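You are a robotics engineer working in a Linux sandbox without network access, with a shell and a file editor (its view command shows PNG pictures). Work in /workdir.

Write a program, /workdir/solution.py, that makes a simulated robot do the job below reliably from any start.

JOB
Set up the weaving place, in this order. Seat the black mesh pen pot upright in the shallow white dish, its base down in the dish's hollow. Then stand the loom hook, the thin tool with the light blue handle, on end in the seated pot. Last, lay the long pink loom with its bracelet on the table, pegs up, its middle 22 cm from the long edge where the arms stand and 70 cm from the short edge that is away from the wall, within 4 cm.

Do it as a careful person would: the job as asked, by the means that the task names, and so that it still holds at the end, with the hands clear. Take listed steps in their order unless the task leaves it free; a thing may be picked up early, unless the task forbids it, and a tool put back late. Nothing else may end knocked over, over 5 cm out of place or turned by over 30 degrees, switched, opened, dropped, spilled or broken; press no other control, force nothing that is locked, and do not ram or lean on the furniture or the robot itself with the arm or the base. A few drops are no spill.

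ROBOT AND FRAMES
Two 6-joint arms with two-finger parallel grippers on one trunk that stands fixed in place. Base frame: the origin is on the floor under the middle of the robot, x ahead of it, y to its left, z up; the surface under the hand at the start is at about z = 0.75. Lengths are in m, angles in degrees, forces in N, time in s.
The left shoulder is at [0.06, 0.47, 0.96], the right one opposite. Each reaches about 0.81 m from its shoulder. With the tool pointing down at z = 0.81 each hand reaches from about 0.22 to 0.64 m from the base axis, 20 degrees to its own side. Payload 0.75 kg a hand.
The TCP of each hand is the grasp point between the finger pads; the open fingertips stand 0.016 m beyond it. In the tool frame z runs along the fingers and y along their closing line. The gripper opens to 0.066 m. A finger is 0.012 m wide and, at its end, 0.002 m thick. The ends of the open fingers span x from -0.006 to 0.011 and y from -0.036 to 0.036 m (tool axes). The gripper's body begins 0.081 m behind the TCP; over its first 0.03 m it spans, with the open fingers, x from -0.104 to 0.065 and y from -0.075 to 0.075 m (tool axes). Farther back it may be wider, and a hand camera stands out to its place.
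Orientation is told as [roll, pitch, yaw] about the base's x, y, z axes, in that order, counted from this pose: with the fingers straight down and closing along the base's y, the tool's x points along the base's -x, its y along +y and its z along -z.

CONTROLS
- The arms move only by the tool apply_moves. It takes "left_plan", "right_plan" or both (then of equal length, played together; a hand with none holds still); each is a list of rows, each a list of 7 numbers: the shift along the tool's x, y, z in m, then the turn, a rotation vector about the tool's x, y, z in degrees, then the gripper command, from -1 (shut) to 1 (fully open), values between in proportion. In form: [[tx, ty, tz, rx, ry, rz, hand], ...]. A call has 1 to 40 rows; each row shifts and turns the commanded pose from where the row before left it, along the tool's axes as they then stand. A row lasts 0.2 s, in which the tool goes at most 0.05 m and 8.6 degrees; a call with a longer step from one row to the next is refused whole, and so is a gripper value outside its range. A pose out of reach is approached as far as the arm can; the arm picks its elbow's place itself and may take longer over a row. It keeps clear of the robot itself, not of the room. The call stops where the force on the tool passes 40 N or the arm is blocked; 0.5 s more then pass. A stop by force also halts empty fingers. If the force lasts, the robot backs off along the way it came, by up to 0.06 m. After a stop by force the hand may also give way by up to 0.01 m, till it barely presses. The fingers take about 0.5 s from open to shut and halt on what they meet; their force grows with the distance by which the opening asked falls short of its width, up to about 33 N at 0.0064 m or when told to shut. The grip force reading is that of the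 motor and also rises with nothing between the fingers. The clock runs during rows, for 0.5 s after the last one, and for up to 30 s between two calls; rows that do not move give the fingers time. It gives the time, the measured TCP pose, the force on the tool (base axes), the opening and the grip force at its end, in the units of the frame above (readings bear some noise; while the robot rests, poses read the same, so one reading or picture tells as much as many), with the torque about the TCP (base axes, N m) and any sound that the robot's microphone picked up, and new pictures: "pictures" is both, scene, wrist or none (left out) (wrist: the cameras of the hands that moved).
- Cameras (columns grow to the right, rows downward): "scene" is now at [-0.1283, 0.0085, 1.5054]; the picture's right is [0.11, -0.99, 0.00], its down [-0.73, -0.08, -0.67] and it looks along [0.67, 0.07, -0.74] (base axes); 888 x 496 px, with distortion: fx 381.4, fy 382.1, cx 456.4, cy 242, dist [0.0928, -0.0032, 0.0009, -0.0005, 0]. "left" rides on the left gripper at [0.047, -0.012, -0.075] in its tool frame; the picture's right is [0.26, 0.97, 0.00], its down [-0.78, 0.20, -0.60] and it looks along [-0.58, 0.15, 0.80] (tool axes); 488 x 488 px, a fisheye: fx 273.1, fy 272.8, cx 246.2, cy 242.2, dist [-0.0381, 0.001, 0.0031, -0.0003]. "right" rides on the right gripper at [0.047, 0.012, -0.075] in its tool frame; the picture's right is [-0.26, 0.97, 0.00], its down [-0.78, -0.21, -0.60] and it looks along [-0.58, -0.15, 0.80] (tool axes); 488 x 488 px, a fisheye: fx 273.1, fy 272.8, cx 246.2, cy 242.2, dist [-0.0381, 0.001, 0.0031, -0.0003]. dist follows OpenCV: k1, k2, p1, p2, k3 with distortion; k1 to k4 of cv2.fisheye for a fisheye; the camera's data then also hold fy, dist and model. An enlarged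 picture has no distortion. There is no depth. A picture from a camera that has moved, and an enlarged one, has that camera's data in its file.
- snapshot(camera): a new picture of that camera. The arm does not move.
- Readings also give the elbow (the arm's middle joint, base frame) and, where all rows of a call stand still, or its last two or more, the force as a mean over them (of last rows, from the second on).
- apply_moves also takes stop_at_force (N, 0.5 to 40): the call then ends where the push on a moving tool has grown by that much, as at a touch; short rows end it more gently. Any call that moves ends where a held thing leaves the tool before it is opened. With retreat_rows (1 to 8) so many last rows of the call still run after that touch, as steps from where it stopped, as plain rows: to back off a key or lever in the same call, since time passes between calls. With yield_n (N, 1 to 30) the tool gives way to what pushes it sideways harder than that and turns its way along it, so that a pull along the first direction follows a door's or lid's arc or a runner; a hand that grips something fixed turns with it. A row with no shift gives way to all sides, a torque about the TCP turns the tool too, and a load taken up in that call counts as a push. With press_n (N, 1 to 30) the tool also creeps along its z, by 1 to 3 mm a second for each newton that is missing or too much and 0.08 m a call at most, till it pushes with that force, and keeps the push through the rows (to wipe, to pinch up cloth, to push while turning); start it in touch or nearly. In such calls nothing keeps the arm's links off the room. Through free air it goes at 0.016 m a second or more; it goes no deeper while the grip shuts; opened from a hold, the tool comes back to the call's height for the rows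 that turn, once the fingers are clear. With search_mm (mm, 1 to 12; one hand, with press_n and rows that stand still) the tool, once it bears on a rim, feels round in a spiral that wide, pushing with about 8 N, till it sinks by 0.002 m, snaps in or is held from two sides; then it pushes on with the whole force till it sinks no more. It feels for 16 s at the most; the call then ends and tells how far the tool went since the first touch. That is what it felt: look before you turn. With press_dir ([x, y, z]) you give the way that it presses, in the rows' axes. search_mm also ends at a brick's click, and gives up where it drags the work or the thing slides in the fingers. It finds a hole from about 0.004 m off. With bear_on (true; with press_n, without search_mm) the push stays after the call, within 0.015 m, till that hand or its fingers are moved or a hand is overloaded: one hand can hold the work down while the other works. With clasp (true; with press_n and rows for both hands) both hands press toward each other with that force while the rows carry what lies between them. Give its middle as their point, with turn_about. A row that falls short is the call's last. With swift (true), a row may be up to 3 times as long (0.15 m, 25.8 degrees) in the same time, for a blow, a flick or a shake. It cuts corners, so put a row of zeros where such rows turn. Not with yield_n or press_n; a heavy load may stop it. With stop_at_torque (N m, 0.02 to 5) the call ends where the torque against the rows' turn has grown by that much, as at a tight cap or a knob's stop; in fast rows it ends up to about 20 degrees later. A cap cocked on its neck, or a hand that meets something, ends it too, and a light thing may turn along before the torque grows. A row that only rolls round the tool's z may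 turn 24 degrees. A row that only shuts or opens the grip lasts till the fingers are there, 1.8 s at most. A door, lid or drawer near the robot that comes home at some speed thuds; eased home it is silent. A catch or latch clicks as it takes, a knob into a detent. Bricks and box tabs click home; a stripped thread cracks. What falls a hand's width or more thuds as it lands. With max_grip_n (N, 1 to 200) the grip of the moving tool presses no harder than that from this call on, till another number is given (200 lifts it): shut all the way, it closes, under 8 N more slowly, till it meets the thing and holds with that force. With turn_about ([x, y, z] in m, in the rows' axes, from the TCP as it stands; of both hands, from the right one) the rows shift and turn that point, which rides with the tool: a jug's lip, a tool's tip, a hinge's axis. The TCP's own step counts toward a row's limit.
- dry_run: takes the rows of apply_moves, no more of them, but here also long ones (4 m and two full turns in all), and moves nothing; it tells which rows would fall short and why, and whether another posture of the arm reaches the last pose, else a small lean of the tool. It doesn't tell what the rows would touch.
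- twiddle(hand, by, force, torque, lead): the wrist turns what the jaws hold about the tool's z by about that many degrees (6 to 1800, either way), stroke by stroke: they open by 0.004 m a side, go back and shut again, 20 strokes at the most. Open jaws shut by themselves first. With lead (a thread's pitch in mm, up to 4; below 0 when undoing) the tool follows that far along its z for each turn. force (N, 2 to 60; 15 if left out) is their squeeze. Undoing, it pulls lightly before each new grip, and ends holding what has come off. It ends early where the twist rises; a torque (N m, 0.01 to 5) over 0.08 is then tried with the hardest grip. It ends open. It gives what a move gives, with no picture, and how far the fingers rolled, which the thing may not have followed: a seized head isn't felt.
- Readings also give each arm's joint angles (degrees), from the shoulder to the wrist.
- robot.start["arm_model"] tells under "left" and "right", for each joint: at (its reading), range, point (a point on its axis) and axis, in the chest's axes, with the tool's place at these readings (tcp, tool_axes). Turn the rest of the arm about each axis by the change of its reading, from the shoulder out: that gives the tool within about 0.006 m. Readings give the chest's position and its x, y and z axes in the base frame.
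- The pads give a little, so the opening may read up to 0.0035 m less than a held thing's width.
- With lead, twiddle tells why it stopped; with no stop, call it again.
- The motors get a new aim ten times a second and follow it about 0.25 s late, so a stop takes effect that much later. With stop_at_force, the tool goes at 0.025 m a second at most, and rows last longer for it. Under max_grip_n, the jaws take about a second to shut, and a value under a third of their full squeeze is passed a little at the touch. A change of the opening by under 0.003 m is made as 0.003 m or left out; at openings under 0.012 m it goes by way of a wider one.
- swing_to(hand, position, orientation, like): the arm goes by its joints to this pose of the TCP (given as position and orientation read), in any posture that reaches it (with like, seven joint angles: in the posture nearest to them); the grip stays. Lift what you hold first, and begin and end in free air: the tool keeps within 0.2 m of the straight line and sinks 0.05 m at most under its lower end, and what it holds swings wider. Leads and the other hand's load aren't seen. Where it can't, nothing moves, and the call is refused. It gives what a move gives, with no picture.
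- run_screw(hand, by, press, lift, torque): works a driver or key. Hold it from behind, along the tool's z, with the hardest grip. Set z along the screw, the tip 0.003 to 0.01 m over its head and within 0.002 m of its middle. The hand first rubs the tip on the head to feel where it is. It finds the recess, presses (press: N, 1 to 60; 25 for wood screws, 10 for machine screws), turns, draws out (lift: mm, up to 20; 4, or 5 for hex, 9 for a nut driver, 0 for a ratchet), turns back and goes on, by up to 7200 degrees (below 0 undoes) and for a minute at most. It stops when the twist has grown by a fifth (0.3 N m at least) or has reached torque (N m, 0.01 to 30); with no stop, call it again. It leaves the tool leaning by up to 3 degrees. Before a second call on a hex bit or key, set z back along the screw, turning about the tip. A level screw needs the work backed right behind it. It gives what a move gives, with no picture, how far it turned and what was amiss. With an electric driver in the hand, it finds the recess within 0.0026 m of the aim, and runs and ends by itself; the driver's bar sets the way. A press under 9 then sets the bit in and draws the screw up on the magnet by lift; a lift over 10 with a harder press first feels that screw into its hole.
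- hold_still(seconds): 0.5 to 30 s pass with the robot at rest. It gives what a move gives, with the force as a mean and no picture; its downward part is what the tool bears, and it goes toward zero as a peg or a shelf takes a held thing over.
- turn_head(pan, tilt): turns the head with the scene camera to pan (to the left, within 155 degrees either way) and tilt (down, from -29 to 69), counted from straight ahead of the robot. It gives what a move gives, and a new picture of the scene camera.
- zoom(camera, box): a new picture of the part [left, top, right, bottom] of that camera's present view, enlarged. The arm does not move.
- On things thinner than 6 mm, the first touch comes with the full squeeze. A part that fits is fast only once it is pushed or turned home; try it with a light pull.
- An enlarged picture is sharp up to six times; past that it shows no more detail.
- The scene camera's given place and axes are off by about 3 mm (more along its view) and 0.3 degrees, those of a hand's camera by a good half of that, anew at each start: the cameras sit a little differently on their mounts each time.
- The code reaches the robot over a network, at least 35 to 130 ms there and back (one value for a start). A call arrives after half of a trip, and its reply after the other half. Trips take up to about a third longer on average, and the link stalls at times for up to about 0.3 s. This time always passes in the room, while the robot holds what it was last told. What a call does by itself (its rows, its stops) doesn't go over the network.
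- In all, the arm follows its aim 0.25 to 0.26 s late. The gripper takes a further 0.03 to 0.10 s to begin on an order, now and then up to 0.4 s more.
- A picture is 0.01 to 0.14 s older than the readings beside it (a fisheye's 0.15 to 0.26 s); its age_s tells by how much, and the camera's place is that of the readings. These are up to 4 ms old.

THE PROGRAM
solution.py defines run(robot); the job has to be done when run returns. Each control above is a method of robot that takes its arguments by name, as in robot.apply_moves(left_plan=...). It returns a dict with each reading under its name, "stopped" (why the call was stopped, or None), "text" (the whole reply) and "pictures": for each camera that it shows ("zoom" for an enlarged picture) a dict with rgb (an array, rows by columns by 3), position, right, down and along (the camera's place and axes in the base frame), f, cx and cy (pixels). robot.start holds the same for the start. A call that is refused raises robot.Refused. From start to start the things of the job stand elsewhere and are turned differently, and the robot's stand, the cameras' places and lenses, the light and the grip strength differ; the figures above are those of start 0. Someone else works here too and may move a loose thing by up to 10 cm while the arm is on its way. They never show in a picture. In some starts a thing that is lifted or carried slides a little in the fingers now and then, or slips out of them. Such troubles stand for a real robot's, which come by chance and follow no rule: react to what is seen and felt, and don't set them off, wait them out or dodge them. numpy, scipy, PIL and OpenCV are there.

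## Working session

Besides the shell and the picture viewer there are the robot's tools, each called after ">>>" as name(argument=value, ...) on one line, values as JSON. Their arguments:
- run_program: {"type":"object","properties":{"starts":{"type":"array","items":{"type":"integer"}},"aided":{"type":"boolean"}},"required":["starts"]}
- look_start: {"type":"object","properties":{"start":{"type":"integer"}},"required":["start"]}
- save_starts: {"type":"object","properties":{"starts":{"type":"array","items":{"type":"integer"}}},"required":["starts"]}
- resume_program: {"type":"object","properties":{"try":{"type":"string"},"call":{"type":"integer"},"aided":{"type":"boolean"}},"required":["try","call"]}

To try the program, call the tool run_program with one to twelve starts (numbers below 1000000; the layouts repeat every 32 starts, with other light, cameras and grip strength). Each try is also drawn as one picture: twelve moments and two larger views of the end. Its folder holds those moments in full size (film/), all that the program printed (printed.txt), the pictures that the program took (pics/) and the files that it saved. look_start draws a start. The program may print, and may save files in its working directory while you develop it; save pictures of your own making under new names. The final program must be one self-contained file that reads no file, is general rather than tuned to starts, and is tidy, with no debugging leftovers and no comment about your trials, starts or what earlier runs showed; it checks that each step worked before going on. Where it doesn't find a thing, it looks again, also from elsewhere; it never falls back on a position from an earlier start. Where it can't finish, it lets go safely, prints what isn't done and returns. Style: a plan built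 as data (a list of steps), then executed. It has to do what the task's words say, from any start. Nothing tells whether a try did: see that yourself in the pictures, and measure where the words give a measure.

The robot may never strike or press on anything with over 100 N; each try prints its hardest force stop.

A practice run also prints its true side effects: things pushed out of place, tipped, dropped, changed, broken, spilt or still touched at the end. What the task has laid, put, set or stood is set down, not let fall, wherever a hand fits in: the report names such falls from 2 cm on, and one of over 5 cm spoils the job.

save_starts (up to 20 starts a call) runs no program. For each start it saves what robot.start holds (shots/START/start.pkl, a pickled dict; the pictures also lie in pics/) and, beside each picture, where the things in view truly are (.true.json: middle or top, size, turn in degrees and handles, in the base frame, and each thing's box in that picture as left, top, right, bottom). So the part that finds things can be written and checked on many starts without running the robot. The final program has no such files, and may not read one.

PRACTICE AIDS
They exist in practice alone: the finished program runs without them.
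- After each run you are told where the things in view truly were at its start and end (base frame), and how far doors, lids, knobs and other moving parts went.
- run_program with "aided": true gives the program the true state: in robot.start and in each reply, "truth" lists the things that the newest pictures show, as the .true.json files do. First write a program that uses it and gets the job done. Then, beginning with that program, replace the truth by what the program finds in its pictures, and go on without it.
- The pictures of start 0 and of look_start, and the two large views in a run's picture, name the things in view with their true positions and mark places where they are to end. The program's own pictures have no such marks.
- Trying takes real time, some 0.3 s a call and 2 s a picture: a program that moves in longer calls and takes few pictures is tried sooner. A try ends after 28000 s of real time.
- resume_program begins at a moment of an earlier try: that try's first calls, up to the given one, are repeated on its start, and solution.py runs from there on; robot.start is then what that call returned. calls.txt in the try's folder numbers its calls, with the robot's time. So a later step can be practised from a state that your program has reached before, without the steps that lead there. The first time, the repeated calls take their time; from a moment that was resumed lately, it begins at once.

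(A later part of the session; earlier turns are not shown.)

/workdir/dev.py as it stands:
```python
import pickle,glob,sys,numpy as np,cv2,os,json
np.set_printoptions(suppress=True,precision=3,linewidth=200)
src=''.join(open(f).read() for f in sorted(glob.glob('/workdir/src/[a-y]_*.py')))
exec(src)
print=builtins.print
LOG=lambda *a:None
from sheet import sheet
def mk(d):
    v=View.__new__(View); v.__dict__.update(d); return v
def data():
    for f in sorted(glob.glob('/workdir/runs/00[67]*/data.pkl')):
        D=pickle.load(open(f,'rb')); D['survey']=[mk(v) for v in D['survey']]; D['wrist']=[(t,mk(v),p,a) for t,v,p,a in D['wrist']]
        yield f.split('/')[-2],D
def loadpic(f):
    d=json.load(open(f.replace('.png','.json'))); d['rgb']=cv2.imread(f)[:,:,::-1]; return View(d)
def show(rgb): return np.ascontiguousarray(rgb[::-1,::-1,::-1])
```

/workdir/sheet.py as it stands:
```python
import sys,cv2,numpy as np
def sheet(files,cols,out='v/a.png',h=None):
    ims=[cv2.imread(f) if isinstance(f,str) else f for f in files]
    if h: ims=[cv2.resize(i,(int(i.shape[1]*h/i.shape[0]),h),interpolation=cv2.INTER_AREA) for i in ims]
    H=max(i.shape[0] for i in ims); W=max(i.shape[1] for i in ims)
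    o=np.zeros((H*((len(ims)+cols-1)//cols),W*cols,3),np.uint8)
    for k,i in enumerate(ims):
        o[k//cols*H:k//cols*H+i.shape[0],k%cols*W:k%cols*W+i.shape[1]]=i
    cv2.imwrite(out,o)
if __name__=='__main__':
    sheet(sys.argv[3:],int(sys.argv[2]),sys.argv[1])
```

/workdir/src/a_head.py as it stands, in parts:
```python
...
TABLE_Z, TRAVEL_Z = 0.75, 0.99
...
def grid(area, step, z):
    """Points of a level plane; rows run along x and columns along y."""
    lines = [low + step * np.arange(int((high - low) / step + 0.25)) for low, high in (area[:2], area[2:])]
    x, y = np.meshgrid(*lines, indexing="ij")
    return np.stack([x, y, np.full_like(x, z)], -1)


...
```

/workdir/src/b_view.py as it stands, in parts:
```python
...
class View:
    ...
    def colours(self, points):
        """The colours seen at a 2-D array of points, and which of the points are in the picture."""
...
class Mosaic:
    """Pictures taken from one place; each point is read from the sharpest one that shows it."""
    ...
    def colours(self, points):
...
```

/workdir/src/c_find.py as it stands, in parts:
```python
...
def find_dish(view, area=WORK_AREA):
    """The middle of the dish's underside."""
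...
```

View /workdir/runs/029_start301/film.png

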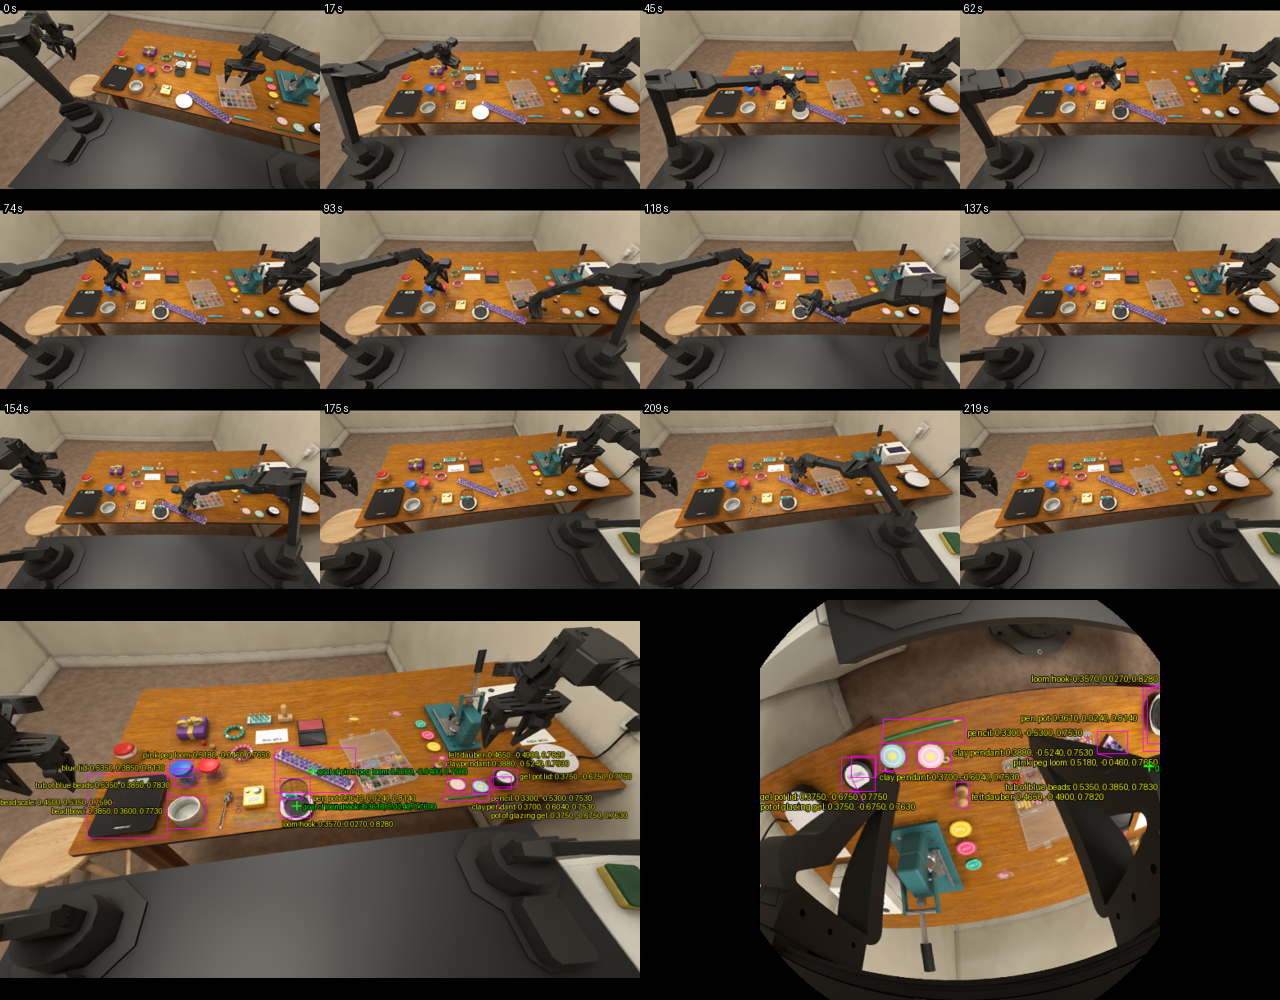

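```bash
cd /workdir && cat t38.py; python t38.py 029; ls runs/029_start301 runs/029_start301/film; grep -n "left the tool" -B6 -A3 runs/029_start30[179]/calls.txt | cut -c1-260
```

```text
exec(open('dev.py').read())
import sys, multiprocessing as mp
cv2.setNumThreads(1)
def checks(run):
    fs=sorted(glob.glob(f'{run}/pics/*.png')); names=[os.path.basename(f) for f in fs]; out=[]; side='?'
    for i,n in enumerate(names):
        if n.endswith('scene.png') and i+5<len(names) and all(names[i+k].endswith('zoom.png') for k in range(1,6)):
            m=Mosaic([loadpic(fs[i+k]) for k in range(5)]); cu=loadpic(fs[i+5]); dish=find_dish(m)
            foot,axis,parts=fit_round([cu],POT_BANDS,blackness,dish+SEAT_HEIGHT*UP,UP,KNOWN_HEIGHT,(0.008,0.005,0.003,0.0015))
            if parts.mean()>0.21: out.append('%s(%4.1f,%4.1f)'%(side,*np.degrees(axis[:2])))
        elif i>3 and 'scene' not in n and 'zoom' not in n: side=n[4]
    return run[5:]+' '+' '.join(out)
if __name__=='__main__':
    with mp.Pool(2) as P: print('\n'.join(P.map(checks,[r for a in sys.argv[1:] for r in sorted(glob.glob(f'runs/{a}_*'))])))
029_start300 l(-0.1,-0.2) l(-1.6,-1.2) r( 0.1,-0.3)
029_start301 l( 0.6, 0.7) l(-1.0,-0.2) r( 0.5, 1.0) r( 0.4, 1.0)
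029_start302 r( 2.4, 0.1) l( 2.5, 0.2) r( 2.6,-0.2)
029_start303 r(-0.2, 0.7) r(-0.2, 0.7) l(-1.2, 0.0) r(-0.9, 0.5)
029_start304 r(-0.0,-1.4) l(-0.2,-1.4) r( 0.2,-1.4)
029_start305 r( 1.3,-0.7) l( 0.9,-1.3) r( 1.4,-0.9)
029_start306 l( 0.7,-1.0) l( 0.5,-1.0) r( 1.2,-0.3)
029_start307 r(-0.3,-3.5) l(-1.7,-4.6) r(-2.3,-3.9) r(-0.5,-4.2)
029_start308 r(-1.3,-0.2) l(-2.4,-0.1) r(-0.5, 0.5)
029_start309 l( 0.0, 0.6) l(-1.2, 0.7) r(-1.1, 0.5) r( 0.2, 0.7)
029_start310 l( 0.6, 0.1) l(-0.8, 0.1) r( 0.4, 1.3)
029_start321 l( 0.1, 0.4) l(-1.6,-0.3) r(-0.2, 0.2)
runs/029_start301:
calls.txt
film
film.png
pics
printed.txt
solution.py

runs/029_start301/film:
00_0s.png
01_17s.png
02_45s.png
03_62s.png
04_74s.png
05_93s.png
06_118s.png
07_137s.png
08_154s.png
09_175s.png
10_209s.png
11_219s.png
```

```bash
cd /workdir && cat > t50.py <<'EOF'
exec(open('dev.py').read())
import sys
rows=[]
for run in sys.argv[1:]:
    fs=sorted(glob.glob(f'runs/{run}/pics/*.png')); names=[os.path.basename(f) for f in fs]
    i=[k for k,n in enumerate(names) if n.endswith('scene.png')][-1]
    m=Mosaic([loadpic(fs[i+k]) for k in range(5)]); dish=find_dish(m)
    pts=grid((dish[0]-0.1,dish[0]+0.3,dish[1]-0.26,dish[1]+0.14),0.001,TABLE_Z+0.01)[::-1,::-1]
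    a=m.colours(np.ascontiguousarray(pts))[0]
    z=loadpic(fs[-1]).rgb; z=cv2.resize(z,(int(z.shape[1]*400/z.shape[0]),400))[:,:400]
    z=np.pad(z,((0,0),(0,400-z.shape[1]),(0,0)))
    im=np.ascontiguousarray(np.vstack([a[:400,:400],z])[...,::-1]); cv2.putText(im,run,(5,20),0,0.6,(255,255,255),2); rows.append(im)
cv2.imwrite('v/a.png',np.hstack(rows))
EOF
python t50.py 029_start301 029_start307 029_start309
```

```text
(no output)
```

View /workdir/v/a.png

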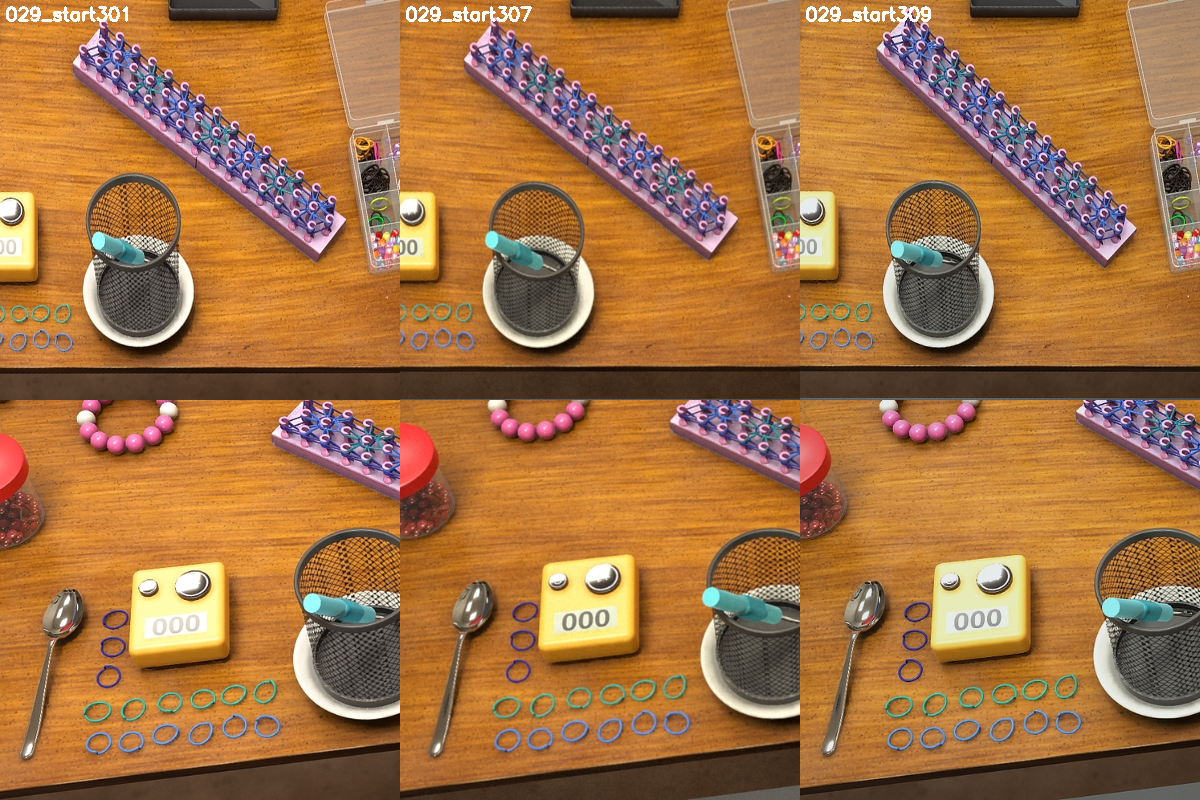

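>>> run_program(starts=[311,312,313,314,315,316,317,318,319,320,322,323])

```text
start 311: the program ran to its end; ended at 179 s after 127 calls; force stops 0; side effects: none; picture: runs/030_start311/film.png
truly, at the start (base frame, m): pen pot middle [0.482, 0.058, 0.799], turned -88.0 degrees; dish top [0.31, 0.025, 0.758], turned -90.0 degrees; loom hook middle [0.29, -0.352, 0.756], turned -90.0 degrees; pot top [0.482, 0.058, 0.754], turned -88.0 degrees; pink peg loom middle [0.32, -0.118, 0.765], turned -27.0 degrees; craft table top [0.53, -0.19, 0.75], turned -90.0 degrees; count key middle [0.384, 0.148, 0.78], slid to -0.0 (shut 0.0, open 0.002); clear key middle [0.386, 0.18, 0.78], slid to -0.0 (shut 0.0, open 0.002); band counter middle [0.37, 0.16, 0.764], turned 90.0 degrees; rubber band middle [0.304, 0.102, 0.751]; rubber band middle [0.304, 0.124, 0.751]; bead dish middle [0.31, 0.025, 0.762], turned -90.0 degrees; rubber band middle [0.303, 0.145, 0.751]; rubber band middle [0.275, 0.102, 0.751]; rubber band middle [0.278, 0.124, 0.751]; rubber band middle [0.303, 0.169, 0.751]
truly, at the end (base frame, m): pen pot middle [0.31, 0.025, 0.814], turned -102.0 degrees; dish top [0.31, 0.025, 0.758], turned -90.0 degrees; loom hook middle [0.306, 0.03, 0.828], turned -43.0 degrees; pot top [0.31, 0.024, 0.769], turned -102.0 degrees; pink peg loom middle [0.47, -0.038, 0.765], turned -34.0 degrees; craft table top [0.53, -0.19, 0.75], turned -90.0 degrees; pencil middle [0.28, -0.53, 0.753], turned 180.0 degrees; felt dauber middle [0.415, -0.49, 0.782], turned -90.0 degrees; clay pendant middle [0.338, -0.524, 0.753], turned -30.0 degrees; bead bowl middle [0.335, 0.36, 0.773], turned -90.0 degrees; bead scale middle [0.4, 0.535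, 0.759], turned 90.0 degrees; blue lid middle [0.485, 0.385, 0.813], turned -90.0 degrees; clay pendant middle [0.32, -0.604, 0.753], turned -130.0 degrees; gel pot lid middle [0.325, -0.675, 0.775], turned 90.0 degrees; tub of blue beads middle [0.485, 0.385, 0.783], turned -90.0 degrees; red lid middle [0.49, 0.3, 0.813], turned -90.0 degrees
truly, parts that move: count key slides from 0 (shut) to 2 (open) mm: -0 at the start, -0 to -0 on the way, -0 at the end; clear key slides from 0 (shut) to 2 (open) mm: -0 at the start, -0 to -0 on the way, -0 at the end; ink pad lid turns from 0 (shut) to 180 (open) degrees: 180 at the start, 180 to 180 on the way, 180 at the end
Going to seat the pen pot in the dish.
Going to stand the loom hook in the pot.
Going to lay the loom in its place.

start 312: the program ran to its end; ended at 175 s after 125 calls; force stops 0; side effects: none; picture: runs/030_start312/film.png
truly, at the start (base frame, m): pen pot middle [0.579, 0.035, 0.799], turned -61.0 degrees; dish top [0.36, 0.025, 0.758], turned -90.0 degrees; loom hook middle [0.36, -0.377, 0.756], turned 91.0 degrees; pot top [0.579, 0.035, 0.754], turned -61.0 degrees; pink peg loom middle [0.37, -0.118, 0.765], turned -27.0 degrees; craft table top [0.58, -0.19, 0.75], turned -90.0 degrees; count key middle [0.434, 0.148, 0.78], slid to -0.0 (shut 0.0, open 0.002); rubber band middle [0.328, 0.124, 0.751]; rubber band middle [0.325, 0.102, 0.751]; rubber band middle [0.354, 0.124, 0.751]; rubber band middle [0.354, 0.102, 0.751]; clear key middle [0.436, 0.18, 0.78], slid to -0.0 (shut 0.0, open 0.002); rubber band middle [0.326, 0.147, 0.751]; rubber band middle [0.353, 0.145, 0.751]; band counter middle [0.42, 0.16, 0.764], turned 90.0 degrees; rubber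 band middle [0.353, 0.169, 0.751]
truly, at the end (base frame, m): pen pot middle [0.361, 0.023, 0.814], turned -96.0 degrees; dish top [0.361, 0.023, 0.758], turned -90.0 degrees; loom hook middle [0.355, 0.021, 0.828], turned 6.0 degrees; pot top [0.361, 0.022, 0.769], turned -96.0 degrees; pink peg loom middle [0.518, -0.031, 0.765], turned -30.0 degrees; craft table top [0.58, -0.19, 0.75], turned -90.0 degrees; pencil middle [0.33, -0.53, 0.753], turned 180.0 degrees; clay pendant middle [0.388, -0.524, 0.753], turned -30.0 degrees; bead bowl middle [0.385, 0.36, 0.773], turned -90.0 degrees; felt dauber middle [0.465, -0.49, 0.782], turned -90.0 degrees; clay pendant middle [0.37, -0.604, 0.753], turned -130.0 degrees; bead scale middle [0.45, 0.535, 0.759], turned 90.0 degrees; blue lid middle [0.535, 0.385, 0.813], turned -90.0 degrees; gel pot lid middle [0.375, -0.675, 0.775], turned 90.0 degrees; pot of glazing gel middle [0.375, -0.675, 0.763], turned 90.0 degrees; tub of blue beads middle [0.535, 0.385, 0.783], turned -90.0 degrees
truly, parts that move: count key slides from 0 (shut) to 2 (open) mm: -0 at the start, -0 to -0 on the way, -0 at the end; clear key slides from 0 (shut) to 2 (open) mm: -0 at the start, -0 to -0 on the way, -0 at the end; ink pad lid turns from 0 (shut) to 180 (open) degrees: 180 at the start, 180 to 180 on the way, 180 at the end
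Going to seat the pen pot in the dish.
Going to stand the loom hook in the pot.
Going to lay the loom in its place.

start 313: the program ran to its end; ended at 179 s after 126 calls; force stops 0; side effects: none; picture: runs/030_start313/film.png
truly, at the start (base frame, m): pen pot middle [0.656, 0.089, 0.799], turned 170.0 degrees; dish top [0.41, 0.025, 0.758], turned -90.0 degrees; loom hook middle [0.39, -0.352, 0.756], turned -90.0 degrees; pink peg loom middle [0.42, -0.118, 0.765], turned -27.0 degrees; craft table top [0.63, -0.19, 0.75], turned -90.0 degrees; starburst bracelet middle [0.42, -0.12, 0.774], turned -27.0 degrees; clear bead box middle [0.525, -0.295, 0.76], turned -80.0 degrees; bead dish middle [0.41, 0.025, 0.762], turned -90.0 degrees; bead scale middle [0.5, 0.535, 0.759], turned 90.0 degrees; bead scale tare button middle [0.586, 0.59, 0.769], slid to -0.0 (shut 0.0, open 0.002); rubber band middle [0.375, 0.102, 0.751]; rubber band middle [0.404, 0.102, 0.751]; bead box lid middle [0.664, -0.27, 0.759], turned to 186.0 degrees (shut 0.0, open 186.0); rubber band middle [0.378, 0.124, 0.751]; rubber band middle [0.404, 0.124, 0.751]; felt dauber middle [0.515, -0.49, 0.782], turned -90.0 degrees
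truly, at the end (base frame, m): pen pot middle [0.411, 0.025, 0.814], turned 145.0 degrees; dish top [0.411, 0.025, 0.758], turned -91.0 degrees; loom hook middle [0.405, 0.026, 0.828], turned -39.0 degrees; pot top [0.412, 0.025, 0.769], turned 145.0 degrees; pink peg loom middle [0.571, -0.039, 0.765], turned -39.0 degrees; craft table top [0.63, -0.19, 0.75], turned -90.0 degrees; pencil middle [0.38, -0.53, 0.753], turned 180.0 degrees; bead bowl middle [0.435, 0.36, 0.773], turned -90.0 degrees; clay pendant middle [0.438, -0.525, 0.753], turned -30.0 degrees; clay pendant middle [0.42, -0.604, 0.753], turned -130.0 degrees; felt dauber middle [0.515, -0.49, 0.782], turned -90.0 degrees; bead scale middle [0.5, 0.535, 0.759], turned 90.0 degrees; gel pot lid middle [0.425, -0.675, 0.775], turned 90.0 degrees; pot of glazing gel middle [0.425, -0.675, 0.763], turned 90.0 degrees; blue lid middle [0.585, 0.385, 0.813], turned -90.0 degrees; rubber band middle [0.377, 0.217, 0.751]
truly, parts that move: bead scale tare button slides from 0 (shut) to 2 (open) mm: -0 at the start, -0 to -0 on the way, -0 at the end; bead box lid turns from 0 (shut) to 186 (open) degrees: 186 at the start, 186 to 186 on the way, 186 at the end; clear key slides from 0 (shut) to 2 (open) mm: -0 at the start, -0 to -0 on the way, -0 at the end; count key slides from 0 (shut) to 2 (open) mm: -0 at the start, -0 to -0 on the way, -0 at the end; ink pad lid turns from 0 (shut) to 180 (open) degrees: 180 at the start, 180 to 180 on the way, 180 at the end
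Going to seat the pen pot in the dish.
Going to stand the loom hook in the pot.
Going to lay the loom in its place.

start 314: the program ran to its end; ended at 211 s after 143 calls; force stops 0; side effects: none; picture: runs/030_start314/film.png
truly, at the start (base frame, m): pen pot middle [0.594, -0.091, 0.799], turned -50.0 degrees; dish top [0.41, 0.025, 0.758], turned -90.0 degrees; loom hook middle [0.373, -0.368, 0.756], turned -96.0 degrees; pot top [0.594, -0.091, 0.754], turned -50.0 degrees; pink peg loom middle [0.42, -0.118, 0.765], turned -27.0 degrees; craft table top [0.63, -0.19, 0.75], turned -90.0 degrees; bead dish middle [0.41, 0.025, 0.762], turned -90.0 degrees; rubber band middle [0.375, 0.102, 0.751]; rubber band middle [0.378, 0.124, 0.751]; rubber band middle [0.404, 0.102, 0.751]; rubber band middle [0.376, 0.147, 0.751]; rubber band middle [0.404, 0.124, 0.751]; starburst bracelet middle [0.42, -0.12, 0.774], turned -27.0 degrees; rubber band middle [0.403, 0.145, 0.751]; rubber band middle [0.378, 0.171, 0.751]; rubber band middle [0.403, 0.169, 0.751]
truly, at the end (base frame, m): pen pot middle [0.41, 0.025, 0.814], turned -32.0 degrees; dish top [0.41, 0.025, 0.758], turned -90.0 degrees; loom hook middle [0.409, 0.03, 0.828], turned -58.0 degrees; pot top [0.411, 0.027, 0.769], turned -32.0 degrees; pink peg loom middle [0.562, -0.044, 0.765], turned -39.0 degrees; craft table top [0.63, -0.19, 0.75], turned -90.0 degrees; pencil middle [0.38, -0.53, 0.753], turned 180.0 degrees; clay pendant middle [0.438, -0.525, 0.753], turned -30.0 degrees; bead bowl middle [0.435, 0.36, 0.773], turned -90.0 degrees; clay pendant middle [0.42, -0.604, 0.753], turned -130.0 degrees; felt dauber middle [0.515, -0.49, 0.782], turned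 -90.0 degrees; bead scale middle [0.5, 0.535, 0.759], turned 90.0 degrees; gel pot lid middle [0.425, -0.675, 0.775], turned 90.0 degrees; pot of glazing gel middle [0.425, -0.675, 0.763], turned 90.0 degrees; blue lid middle [0.585, 0.385, 0.813], turned -90.0 degrees; rubber band middle [0.377, 0.217, 0.751]
truly, parts that move: bead box lid turns from 0 (shut) to 186 (open) degrees: 186 at the start, 186 to 186 on the way, 186 at the end; ink pad lid turns from 0 (shut) to 180 (open) degrees: 180 at the start, 180 to 180 on the way, 180 at the end; count key slides from 0 (shut) to 2 (open) mm: -0 at the start, -0 to -0 on the way, -0 at the end; clear key slides from 0 (shut) to 2 (open) mm: -0 at the start, -0 to -0 on the way, -0 at the end
Going to seat the pen pot in the dish.
Trouble: the pot is no longer where it was
Going to seat the pen pot in the dish.
Going to stand the loom hook in the pot.
Going to lay the loom in its place.

start 315: the program ran to its end; ended at 178 s after 126 calls; force stops 0; side effects: none; picture: runs/030_start315/film.png
truly, at the start (base frame, m): pen pot middle [0.561, 0.079, 0.799], turned -16.0 degrees; dish top [0.36, 0.025, 0.758], turned -90.0 degrees; loom hook middle [0.341, -0.355, 0.756], turned 66.0 degrees; pot top [0.561, 0.079, 0.754], turned -16.0 degrees; pink peg loom middle [0.37, -0.118, 0.765], turned -27.0 degrees; craft table top [0.58, -0.19, 0.75], turned -90.0 degrees; loom band middle [0.407, -0.25, 0.761], turned -86.0 degrees; loom band middle [0.413, -0.26, 0.761], turned -88.0 degrees; loom band middle [0.414, -0.25, 0.761], turned -93.0 degrees; loom band middle [0.446, -0.246, 0.757], turned -81.0 degrees; loom band middle [0.478, -0.217, 0.764], turned -78.0 degrees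; loom band middle [0.45, -0.25, 0.755], turned -81.0 degrees; loom band middle [0.482, -0.204, 0.766], turned -71.0 degrees; loom band middle [0.437, -0.211, 0.756], turned -82.0 degrees; loom band middle [0.441, -0.215, 0.756], turned -80.0 degrees; loom band middle [0.417, -0.285, 0.753], turned -80.0 degrees
truly, at the end (base frame, m): pen pot middle [0.36, 0.025, 0.814], turned -39.0 degrees; dish top [0.36, 0.025, 0.758], turned -90.0 degrees; loom hook middle [0.356, 0.029, 0.828], turned -40.0 degrees; pot top [0.36, 0.025, 0.769], turned -39.0 degrees; pink peg loom middle [0.515, -0.045, 0.765], turned -40.0 degrees; craft table top [0.58, -0.19, 0.75], turned -90.0 degrees; pencil middle [0.33, -0.53, 0.753], turned 180.0 degrees; clay pendant middle [0.388, -0.524, 0.753], turned -30.0 degrees; bead bowl middle [0.385, 0.36, 0.773], turned -90.0 degrees; felt dauber middle [0.465, -0.49, 0.782], turned -90.0 degrees; clay pendant middle [0.37, -0.604, 0.753], turned -130.0 degrees; bead scale middle [0.45, 0.535, 0.759], turned 90.0 degrees; gel pot lid middle [0.375, -0.675, 0.775], turned 90.0 degrees; blue lid middle [0.535, 0.385, 0.813], turned -90.0 degrees; pot of glazing gel middle [0.375, -0.675, 0.763], turned 90.0 degrees; tub of blue beads middle [0.535, 0.385, 0.783], turned -90.0 degrees
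truly, parts that move: count key slides from 0 (shut) to 2 (open) mm: -0 at the start, -0 to -0 on the way, -0 at the end; clear key slides from 0 (shut) to 2 (open) mm: -0 at the start, -0 to -0 on the way, -0 at the end; ink pad lid turns from 0 (shut) to 180 (open) degrees: 180 at the start, 180 to 180 on the way, 180 at the end
Going to seat the pen pot in the dish.
Going to stand the loom hook in the pot.
Going to lay the loom in its place.

start 316: the program ran to its end; ended at 218 s after 147 calls; force stops 0; side effects: none; picture: runs/030_start316/film.png
truly, at the start (base frame, m): pen pot middle [0.474, 0.15, 0.799], turned 81.0 degrees; dish top [0.31, 0.025, 0.758], turned -90.0 degrees; loom hook middle [0.294, -0.355, 0.756], turned 90.0 degrees; pot top [0.474, 0.15, 0.754], turned 81.0 degrees; pink peg loom middle [0.32, -0.118, 0.765], turned -27.0 degrees; craft table top [0.53, -0.19, 0.75], turned -90.0 degrees; clear key middle [0.386, 0.18, 0.78], slid to -0.0 (shut 0.0, open 0.002); count key middle [0.384, 0.148, 0.78], slid to -0.0 (shut 0.0, open 0.002); starburst bracelet middle [0.32, -0.12, 0.774], turned -27.0 degrees; red lid middle [0.49, 0.3, 0.813], turned -90.0 degrees; band counter middle [0.37, 0.16, 0.764], turned 90.0 degrees; rubber band middle [0.382, 0.211, 0.751]; letter bead middle [0.354, -0.211, 0.761], turned -65.0 degrees; letter bead middle [0.348, -0.215, 0.761], turned 116.0 degrees; letter bead middle [0.364, -0.21, 0.762], turned -169.0 degrees; letter bead middle [0.372, -0.208, 0.762], turned 10.0 degrees
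truly, at the end (base frame, m): pen pot middle [0.311, 0.026, 0.814], turned 60.0 degrees; dish top [0.311, 0.026, 0.758], turned -90.0 degrees; loom hook middle [0.309, 0.032, 0.828], turned -53.0 degrees; pot top [0.312, 0.027, 0.769], turned 60.0 degrees; pink peg loom middle [0.469, -0.041, 0.765], turned -39.0 degrees; craft table top [0.53, -0.19, 0.75], turned -90.0 degrees; pencil middle [0.28, -0.53, 0.753], turned 180.0 degrees; felt dauber middle [0.415, -0.49, 0.782], turned -90.0 degrees; bead bowl middle [0.335, 0.36, 0.773], turned -90.0 degrees; clay pendant middle [0.338, -0.524, 0.753], turned -30.0 degrees; blue lid middle [0.485, 0.385, 0.813], turned -90.0 degrees; bead scale middle [0.4, 0.535, 0.759], turned 90.0 degrees; clay pendant middle [0.32, -0.604, 0.753], turned -130.0 degrees; gel pot lid middle [0.325, -0.675, 0.775], turned 90.0 degrees; tub of blue beads middle [0.485, 0.385, 0.783], turned -90.0 degrees; red lid middle [0.49, 0.3, 0.813], turned -90.0 degrees
truly, parts that move: clear key slides from 0 (shut) to 2 (open) mm: -0 at the start, -0 to -0 on the way, -0 at the end; count key slides from 0 (shut) to 2 (open) mm: -0 at the start, -0 to -0 on the way, -0 at the end; press lever turns from 0 (shut) to 62 (open) degrees: -0 at the start, -0 to -0 on the way, -0 at the end
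Going to seat the pen pot in the dish.
Going to stand the loom hook in the pot.
Trouble: the hook is no longer where it was
Going to stand the loom hook in the pot.
Going to lay the loom in its place.

start 317: the program ran to its end; ended at 183 s after 127 calls; force stops 0; side effects: none; picture: runs/030_start317/film.png
truly, at the start (base frame, m): pen pot middle [0.575, 0.002, 0.799], turned -147.0 degrees; dish top [0.36, 0.025, 0.758], turned -90.0 degrees; loom hook middle [0.34, -0.352, 0.756], turned -90.0 degrees; pot top [0.575, 0.002, 0.754], turned -147.0 degrees; pink peg loom middle [0.37, -0.118, 0.765], turned -27.0 degrees; craft table top [0.58, -0.19, 0.75], turned -90.0 degrees; starburst bracelet middle [0.37, -0.12, 0.774], turned -27.0 degrees; clear bead box middle [0.475, -0.295, 0.76], turned -80.0 degrees; bead scale middle [0.45, 0.535, 0.759], turned 90.0 degrees; bead scale tare button middle [0.536, 0.59, 0.769], slid to -0.0 (shut 0.0, open 0.002); bead dish middle [0.36, 0.025, 0.762], turned -90.0 degrees; bead box lid middle [0.614, -0.27, 0.759], turned to 186.0 degrees (shut 0.0, open 186.0); dial middle [0.66, 0.59, 0.798], turned to 0.0 degrees (shut 0.0, open 355.0); felt dauber middle [0.465, -0.49, 0.782], turned -90.0 degrees; rubber band middle [0.354, 0.102, 0.751]; rubber band middle [0.325, 0.102, 0.751]
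truly, at the end (base frame, m): pen pot middle [0.36, 0.025, 0.814], turned -161.0 degrees; dish top [0.36, 0.025, 0.758], turned -90.0 degrees; loom hook middle [0.355, 0.028, 0.828], turned -42.0 degrees; pot top [0.361, 0.025, 0.769], turned -161.0 degrees; pink peg loom middle [0.519, -0.042, 0.765], turned -40.0 degrees; craft table top [0.58, -0.19, 0.75], turned -90.0 degrees; pencil middle [0.33, -0.53, 0.753], turned 180.0 degrees; clay pendant middle [0.388, -0.524, 0.753], turned -30.0 degrees; bead bowl middle [0.385, 0.36, 0.773], turned -90.0 degrees; felt dauber middle [0.465, -0.49, 0.782], turned -90.0 degrees; clay pendant middle [0.37, -0.604, 0.753], turned -130.0 degrees; bead scale middle [0.45, 0.535, 0.759], turned 90.0 degrees; gel pot lid middle [0.375, -0.675, 0.775], turned 90.0 degrees; blue lid middle [0.535, 0.385, 0.813], turned -90.0 degrees; pot of glazing gel middle [0.375, -0.675, 0.763], turned 90.0 degrees; tub of blue beads middle [0.535, 0.385, 0.783], turned -90.0 degrees
truly, parts that move: bead scale tare button slides from 0 (shut) to 2 (open) mm: -0 at the start, -0 to -0 on the way, -0 at the end; bead box lid turns from 0 (shut) to 186 (open) degrees: 186 at the start, 186 to 186 on the way, 186 at the end; dial turns from 0 (shut) to 355 (open) degrees: 0 at the start, 0 to 0 on the way, 0 at the end; count key slides from 0 (shut) to 2 (open) mm: -0 at the start, -0 to -0 on the way, -0 at the end; clear key slides from 0 (shut) to 2 (open) mm: -0 at the start, -0 to -0 on the way, -0 at the end; ink pad lid turns from 0 (shut) to 180 (open) degrees: 180 at the start, 180 to 180 on the way, 180 at the end
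Going to seat the pen pot in the dish.
Going to stand the loom hook in the pot.
Going to lay the loom in its place.

start 318: the program ran to its end; ended at 183 s after 128 calls; force stops 0; side effects: none; picture: runs/030_start318/film.png
truly, at the start (base frame, m): pen pot middle [0.595, 0.081, 0.799], turned -15.0 degrees; dish top [0.36, 0.025, 0.758], turned -90.0 degrees; loom hook middle [0.34, -0.352, 0.756], turned -90.0 degrees; pink peg loom middle [0.37, -0.118, 0.765], turned -27.0 degrees; craft table top [0.58, -0.19, 0.75], turned -90.0 degrees; starburst bracelet middle [0.37, -0.12, 0.774], turned -27.0 degrees; bead scale tare button middle [0.536, 0.59, 0.769], slid to -0.0 (shut 0.0, open 0.002); clear bead box middle [0.475, -0.295, 0.76], turned -80.0 degrees; bead scale middle [0.45, 0.535, 0.759], turned 90.0 degrees; dial middle [0.66, 0.59, 0.798], turned to 0.0 degrees (shut 0.0, open 355.0); bead dish middle [0.36, 0.025, 0.762], turned -90.0 degrees; kitchen timer middle [0.66, 0.59, 0.767], turned 90.0 degrees; bead box lid middle [0.614, -0.27, 0.759], turned to 186.0 degrees (shut 0.0, open 186.0); felt dauber middle [0.465, -0.49, 0.782], turned -90.0 degrees; rubber band middle [0.354, 0.102, 0.751]; rubber band middle [0.325, 0.102, 0.751]
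truly, at the end (base frame, m): pen pot middle [0.359, 0.024, 0.814], turned -39.0 degrees; dish top [0.359, 0.025, 0.758], turned -89.0 degrees; loom hook middle [0.359, 0.031, 0.828], turned -53.0 degrees; pot top [0.359, 0.026, 0.769], turned -39.0 degrees; pink peg loom middle [0.516, -0.039, 0.765], turned -35.0 degrees; craft table top [0.58, -0.19, 0.75], turned -90.0 degrees; pencil middle [0.33, -0.53, 0.753], turned 180.0 degrees; clay pendant middle [0.388, -0.524, 0.753], turned -30.0 degrees; bead bowl middle [0.385, 0.36, 0.773], turned -90.0 degrees; felt dauber middle [0.465, -0.49, 0.782], turned -90.0 degrees; clay pendant middle [0.37, -0.604, 0.753], turned -130.0 degrees; bead scale middle [0.45, 0.535, 0.759], turned 90.0 degrees; gel pot lid middle [0.375, -0.675, 0.775], turned 90.0 degrees; blue lid middle [0.535, 0.385, 0.813], turned -90.0 degrees; pot of glazing gel middle [0.375, -0.675, 0.763], turned 90.0 degrees; tub of blue beads middle [0.535, 0.385, 0.783], turned -90.0 degrees
truly, parts that move: bead scale tare button slides from 0 (shut) to 2 (open) mm: -0 at the start, -0 to -0 on the way, -0 at the end; dial turns from 0 (shut) to 355 (open) degrees: 0 at the start, 0 to 0 on the way, 0 at the end; bead box lid turns from 0 (shut) to 186 (open) degrees: 186 at the start, 186 to 186 on the way, 186 at the end; clear key slides from 0 (shut) to 2 (open) mm: -0 at the start, -0 to -0 on the way, -0 at the end; count key slides from 0 (shut) to 2 (open) mm: -0 at the start, -0 to -0 on the way, -0 at the end; ink pad lid turns from 0 (shut) to 180 (open) degrees: 180 at the start, 180 to 180 on the way, 180 at the end
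Going to seat the pen pot in the dish.
Going to stand the loom hook in the pot.
Going to lay the loom in its place.

start 319: the program ran to its end; ended at 187 s after 125 calls; force stops 0; side effects: none; picture: runs/030_start319/film.png
truly, at the start (base frame, m): pen pot middle [0.54, 0.003, 0.799], turned 90.0 degrees; dish top [0.36, 0.025, 0.758], turned -90.0 degrees; loom hook middle [0.34, -0.352, 0.756], turned -90.0 degrees; pot top [0.54, 0.003, 0.754], turned 90.0 degrees; pink peg loom middle [0.37, -0.118, 0.765], turned -27.0 degrees; craft table top [0.58, -0.19, 0.75], turned -90.0 degrees; starburst bracelet middle [0.37, -0.12, 0.774], turned -27.0 degrees; loom band middle [0.444, -0.25, 0.758], turned -80.0 degrees; loom band middle [0.425, -0.292, 0.754], turned -81.0 degrees; loom band middle [0.463, -0.278, 0.753], turned -81.0 degrees; clear bead box middle [0.475, -0.295, 0.76], turned -80.0 degrees; bead dish middle [0.36, 0.025, 0.762], turned -90.0 degrees; rubber band middle [0.325, 0.102, 0.751]; rubber band middle [0.328, 0.124, 0.751]; rubber band middle [0.354, 0.102, 0.751]; rubber band middle [0.326, 0.147, 0.751]
truly, at the end (base frame, m): pen pot middle [0.36, 0.026, 0.814], turned 80.0 degrees; dish top [0.36, 0.026, 0.758], turned -90.0 degrees; loom hook middle [0.359, 0.031, 0.828], turned -53.0 degrees; pot top [0.359, 0.027, 0.769], turned 80.0 degrees; pink peg loom middle [0.516, -0.037, 0.765], turned -35.0 degrees; craft table top [0.58, -0.19, 0.75], turned -90.0 degrees; pencil middle [0.33, -0.53, 0.753], turned 180.0 degrees; clay pendant middle [0.388, -0.524, 0.753], turned -30.0 degrees; bead bowl middle [0.385, 0.36, 0.773], turned -90.0 degrees; felt dauber middle [0.465, -0.49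, 0.782], turned -90.0 degrees; clay pendant middle [0.37, -0.604, 0.753], turned -130.0 degrees; bead scale middle [0.45, 0.535, 0.759], turned 90.0 degrees; gel pot lid middle [0.375, -0.675, 0.775], turned 90.0 degrees; blue lid middle [0.535, 0.385, 0.813], turned -90.0 degrees; pot of glazing gel middle [0.375, -0.675, 0.763], turned 90.0 degrees; tub of blue beads middle [0.535, 0.385, 0.783], turned -90.0 degrees
truly, parts that move: bead box lid turns from 0 (shut) to 186 (open) degrees: 186 at the start, 186 to 186 on the way, 186 at the end; count key slides from 0 (shut) to 2 (open) mm: -0 at the start, -0 to -0 on the way, -0 at the end; clear key slides from 0 (shut) to 2 (open) mm: -0 at the start, -0 to -0 on the way, -0 at the end; ink pad lid turns from 0 (shut) to 180 (open) degrees: 180 at the start, 180 to 180 on the way, 180 at the end
Going to seat the pen pot in the dish.
Going to stand the loom hook in the pot.
Going to lay the loom in its place.

start 320: the program ran to its end; ended at 216 s after 151 calls; force stops 1, the hardest at 51 N; side effects: none; picture: runs/030_start320/film.png
truly, at the start (base frame, m): pen pot middle [0.542, -0.006, 0.799], turned -21.0 degrees; dish top [0.36, 0.025, 0.758], turned -90.0 degrees; loom hook middle [0.328, -0.369, 0.756], turned -74.0 degrees; pink peg loom middle [0.37, -0.118, 0.765], turned -27.0 degrees; craft table top [0.58, -0.19, 0.75], turned -90.0 degrees; count key middle [0.434, 0.148, 0.78], slid to -0.0 (shut 0.0, open 0.002); rubber band middle [0.354, 0.102, 0.751]; rubber band middle [0.325, 0.102, 0.751]; bead dish middle [0.36, 0.025, 0.762], turned -90.0 degrees; rubber band middle [0.328, 0.124, 0.751]; rubber band middle [0.354, 0.124, 0.751]; rubber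 band middle [0.353, 0.145, 0.751]; rubber band middle [0.326, 0.147, 0.751]; clear key middle [0.436, 0.18, 0.78], slid to -0.0 (shut 0.0, open 0.002); band counter middle [0.42, 0.16, 0.764], turned 90.0 degrees; rubber band middle [0.353, 0.169, 0.751]
truly, at the end (base frame, m): pen pot middle [0.361, 0.026, 0.814], turned -4.0 degrees; dish top [0.361, 0.025, 0.758], turned -90.0 degrees; loom hook middle [0.355, 0.029, 0.827], turned -34.0 degrees; pot top [0.365, 0.024, 0.769], turned -4.0 degrees; pink peg loom middle [0.519, -0.046, 0.765], turned -43.0 degrees; craft table top [0.58, -0.19, 0.75], turned -90.0 degrees; pencil middle [0.33, -0.53, 0.753], turned 180.0 degrees; clay pendant middle [0.388, -0.524, 0.753], turned -30.0 degrees; bead bowl middle [0.385, 0.36, 0.773], turned -90.0 degrees; felt dauber middle [0.465, -0.49, 0.782], turned -90.0 degrees; clay pendant middle [0.37, -0.604, 0.753], turned -130.0 degrees; bead scale middle [0.45, 0.535, 0.759], turned 90.0 degrees; blue lid middle [0.535, 0.385, 0.813], turned -90.0 degrees; gel pot lid middle [0.375, -0.675, 0.775], turned 90.0 degrees; pot of glazing gel middle [0.375, -0.675, 0.763], turned 90.0 degrees; tub of blue beads middle [0.535, 0.385, 0.783], turned -90.0 degrees
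truly, parts that move: count key slides from 0 (shut) to 2 (open) mm: -0 at the start, -0 to -0 on the way, -0 at the end; clear key slides from 0 (shut) to 2 (open) mm: -0 at the start, -0 to -0 on the way, -0 at the end; ink pad lid turns from 0 (shut) to 180 (open) degrees: 180 at the start, 180 to 180 on the way, 180 at the end
Going to seat the pen pot in the dish.
Going to stand the loom hook in the pot.
Trouble: the right arm stopped: stopped in row 5 (right hand): the force on the tool passed its limit at 51 N (the readings are from after the stop); the commanded pose is now the measured one
Going to stand the loom hook in the pot.
Going to lay the loom in its place.

start 322: the program ran to its end; ended at 201 s after 142 calls; force stops 0; side effects: none; picture: runs/030_start322/film.png
truly, at the start (base frame, m): pen pot middle [0.532, -0.079, 0.799], turned 99.0 degrees; dish top [0.36, 0.025, 0.758], turned -90.0 degrees; loom hook middle [0.34, -0.352, 0.756], turned -90.0 degrees; pot top [0.532, -0.079, 0.754], turned 99.0 degrees; pink peg loom middle [0.37, -0.118, 0.765], turned -27.0 degrees; craft table top [0.58, -0.19, 0.75], turned -90.0 degrees; bead dish middle [0.36, 0.025, 0.762], turned -90.0 degrees; rubber band middle [0.325, 0.102, 0.751]; rubber band middle [0.328, 0.124, 0.751]; rubber band middle [0.354, 0.102, 0.751]; rubber band middle [0.326, 0.147, 0.751]; rubber band middle [0.354, 0.124, 0.751]; rubber band middle [0.353, 0.145, 0.751]; count key middle [0.434, 0.148, 0.78], slid to -0.0 (shut 0.0, open 0.002); rubber band middle [0.328, 0.171, 0.751]; rubber band middle [0.353, 0.169, 0.751]
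truly, at the end (base frame, m): pen pot middle [0.36, 0.025, 0.814], turned 122.0 degrees; dish top [0.36, 0.025, 0.758], turned -90.0 degrees; loom hook middle [0.359, 0.032, 0.828], turned -46.0 degrees; pot top [0.36, 0.026, 0.769], turned 122.0 degrees; pink peg loom middle [0.519, -0.045, 0.765], turned -40.0 degrees; craft table top [0.58, -0.19, 0.75], turned -90.0 degrees; pencil middle [0.33, -0.53, 0.753], turned 180.0 degrees; clay pendant middle [0.388, -0.524, 0.753], turned -30.0 degrees; bead bowl middle [0.385, 0.36, 0.773], turned -90.0 degrees; felt dauber middle [0.465, -0.49, 0.782], turned -90.0 degrees; clay pendant middle [0.37, -0.604, 0.753], turned -130.0 degrees; bead scale middle [0.45, 0.535, 0.759], turned 90.0 degrees; gel pot lid middle [0.375, -0.675, 0.775], turned 90.0 degrees; blue lid middle [0.535, 0.385, 0.813], turned -90.0 degrees; pot of glazing gel middle [0.375, -0.675, 0.763], turned 90.0 degrees; tub of blue beads middle [0.535, 0.385, 0.783], turned -90.0 degrees
truly, parts that move: count key slides from 0 (shut) to 2 (open) mm: -0 at the start, -0 to -0 on the way, -0 at the end; bead box lid turns from 0 (shut) to 186 (open) degrees: 186 at the start, 186 to 186 on the way, 186 at the end; clear key slides from 0 (shut) to 2 (open) mm: -0 at the start, -0 to -0 on the way, -0 at the end
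Going to seat the pen pot in the dish.
Trouble: the pot is no longer where it was
Going to seat the pen pot in the dish.
Going to stand the loom hook in the pot.
Going to lay the loom in its place.

start 323: the program ran to its end; ended at 182 s after 124 calls; force stops 0; side effects: none; picture: runs/030_start323/film.png
truly, at the start (base frame, m): pen pot middle [0.535, -0.03, 0.799], turned 56.0 degrees; dish top [0.36, 0.025, 0.758], turned -90.0 degrees; loom hook middle [0.336, -0.358, 0.756], turned 107.0 degrees; pink peg loom middle [0.37, -0.118, 0.765], turned -27.0 degrees; craft table top [0.58, -0.19, 0.75], turned -90.0 degrees; starburst bracelet middle [0.37, -0.12, 0.774], turned -27.0 degrees; loom band middle [0.413, -0.26, 0.761], turned -88.0 degrees; rubber band middle [0.325, 0.102, 0.751]; bead dish middle [0.36, 0.025, 0.762], turned -90.0 degrees; rubber band middle [0.328, 0.124, 0.751]; rubber band middle [0.354, 0.102, 0.751]; clear bead box middle [0.475, -0.295, 0.76], turned -80.0 degrees; rubber band middle [0.326, 0.147, 0.751]; rubber band middle [0.354, 0.124, 0.751]; rubber band middle [0.353, 0.145, 0.751]; rubber band middle [0.328, 0.171, 0.751]
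truly, at the end (base frame, m): pen pot middle [0.361, 0.026, 0.814], turned 69.0 degrees; dish top [0.361, 0.026, 0.758], turned -90.0 degrees; loom hook middle [0.357, 0.016, 0.828], turned 16.0 degrees; pot top [0.361, 0.027, 0.769], turned 69.0 degrees; pink peg loom middle [0.52, -0.041, 0.765], turned -39.0 degrees; craft table top [0.58, -0.19, 0.75], turned -90.0 degrees; pencil middle [0.33, -0.53, 0.753], turned 180.0 degrees; clay pendant middle [0.388, -0.524, 0.753], turned -30.0 degrees; bead bowl middle [0.385, 0.36, 0.773], turned -90.0 degrees; felt dauber middle [0.465, -0.49, 0.782], turned -90.0 degrees; clay pendant middle [0.37, -0.604, 0.753], turned -130.0 degrees; bead scale middle [0.45, 0.535, 0.759], turned 90.0 degrees; gel pot lid middle [0.375, -0.675, 0.775], turned 90.0 degrees; blue lid middle [0.535, 0.385, 0.813], turned -90.0 degrees; pot of glazing gel middle [0.375, -0.675, 0.763], turned 90.0 degrees; tub of blue beads middle [0.535, 0.385, 0.783], turned -90.0 degrees
truly, parts that move: bead box lid turns from 0 (shut) to 186 (open) degrees: 186 at the start, 186 to 186 on the way, 186 at the end; ink pad lid turns from 0 (shut) to 180 (open) degrees: 180 at the start, 180 to 180 on the way, 180 at the end; count key slides from 0 (shut) to 2 (open) mm: -0 at the start, -0 to -0 on the way, -0 at the end; clear key slides from 0 (shut) to 2 (open) mm: -0 at the start, -0 to -0 on the way, -0 at the end
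Going to seat the pen pot in the dish.
Going to stand the loom hook in the pot.
Going to lay the loom in its place.
```

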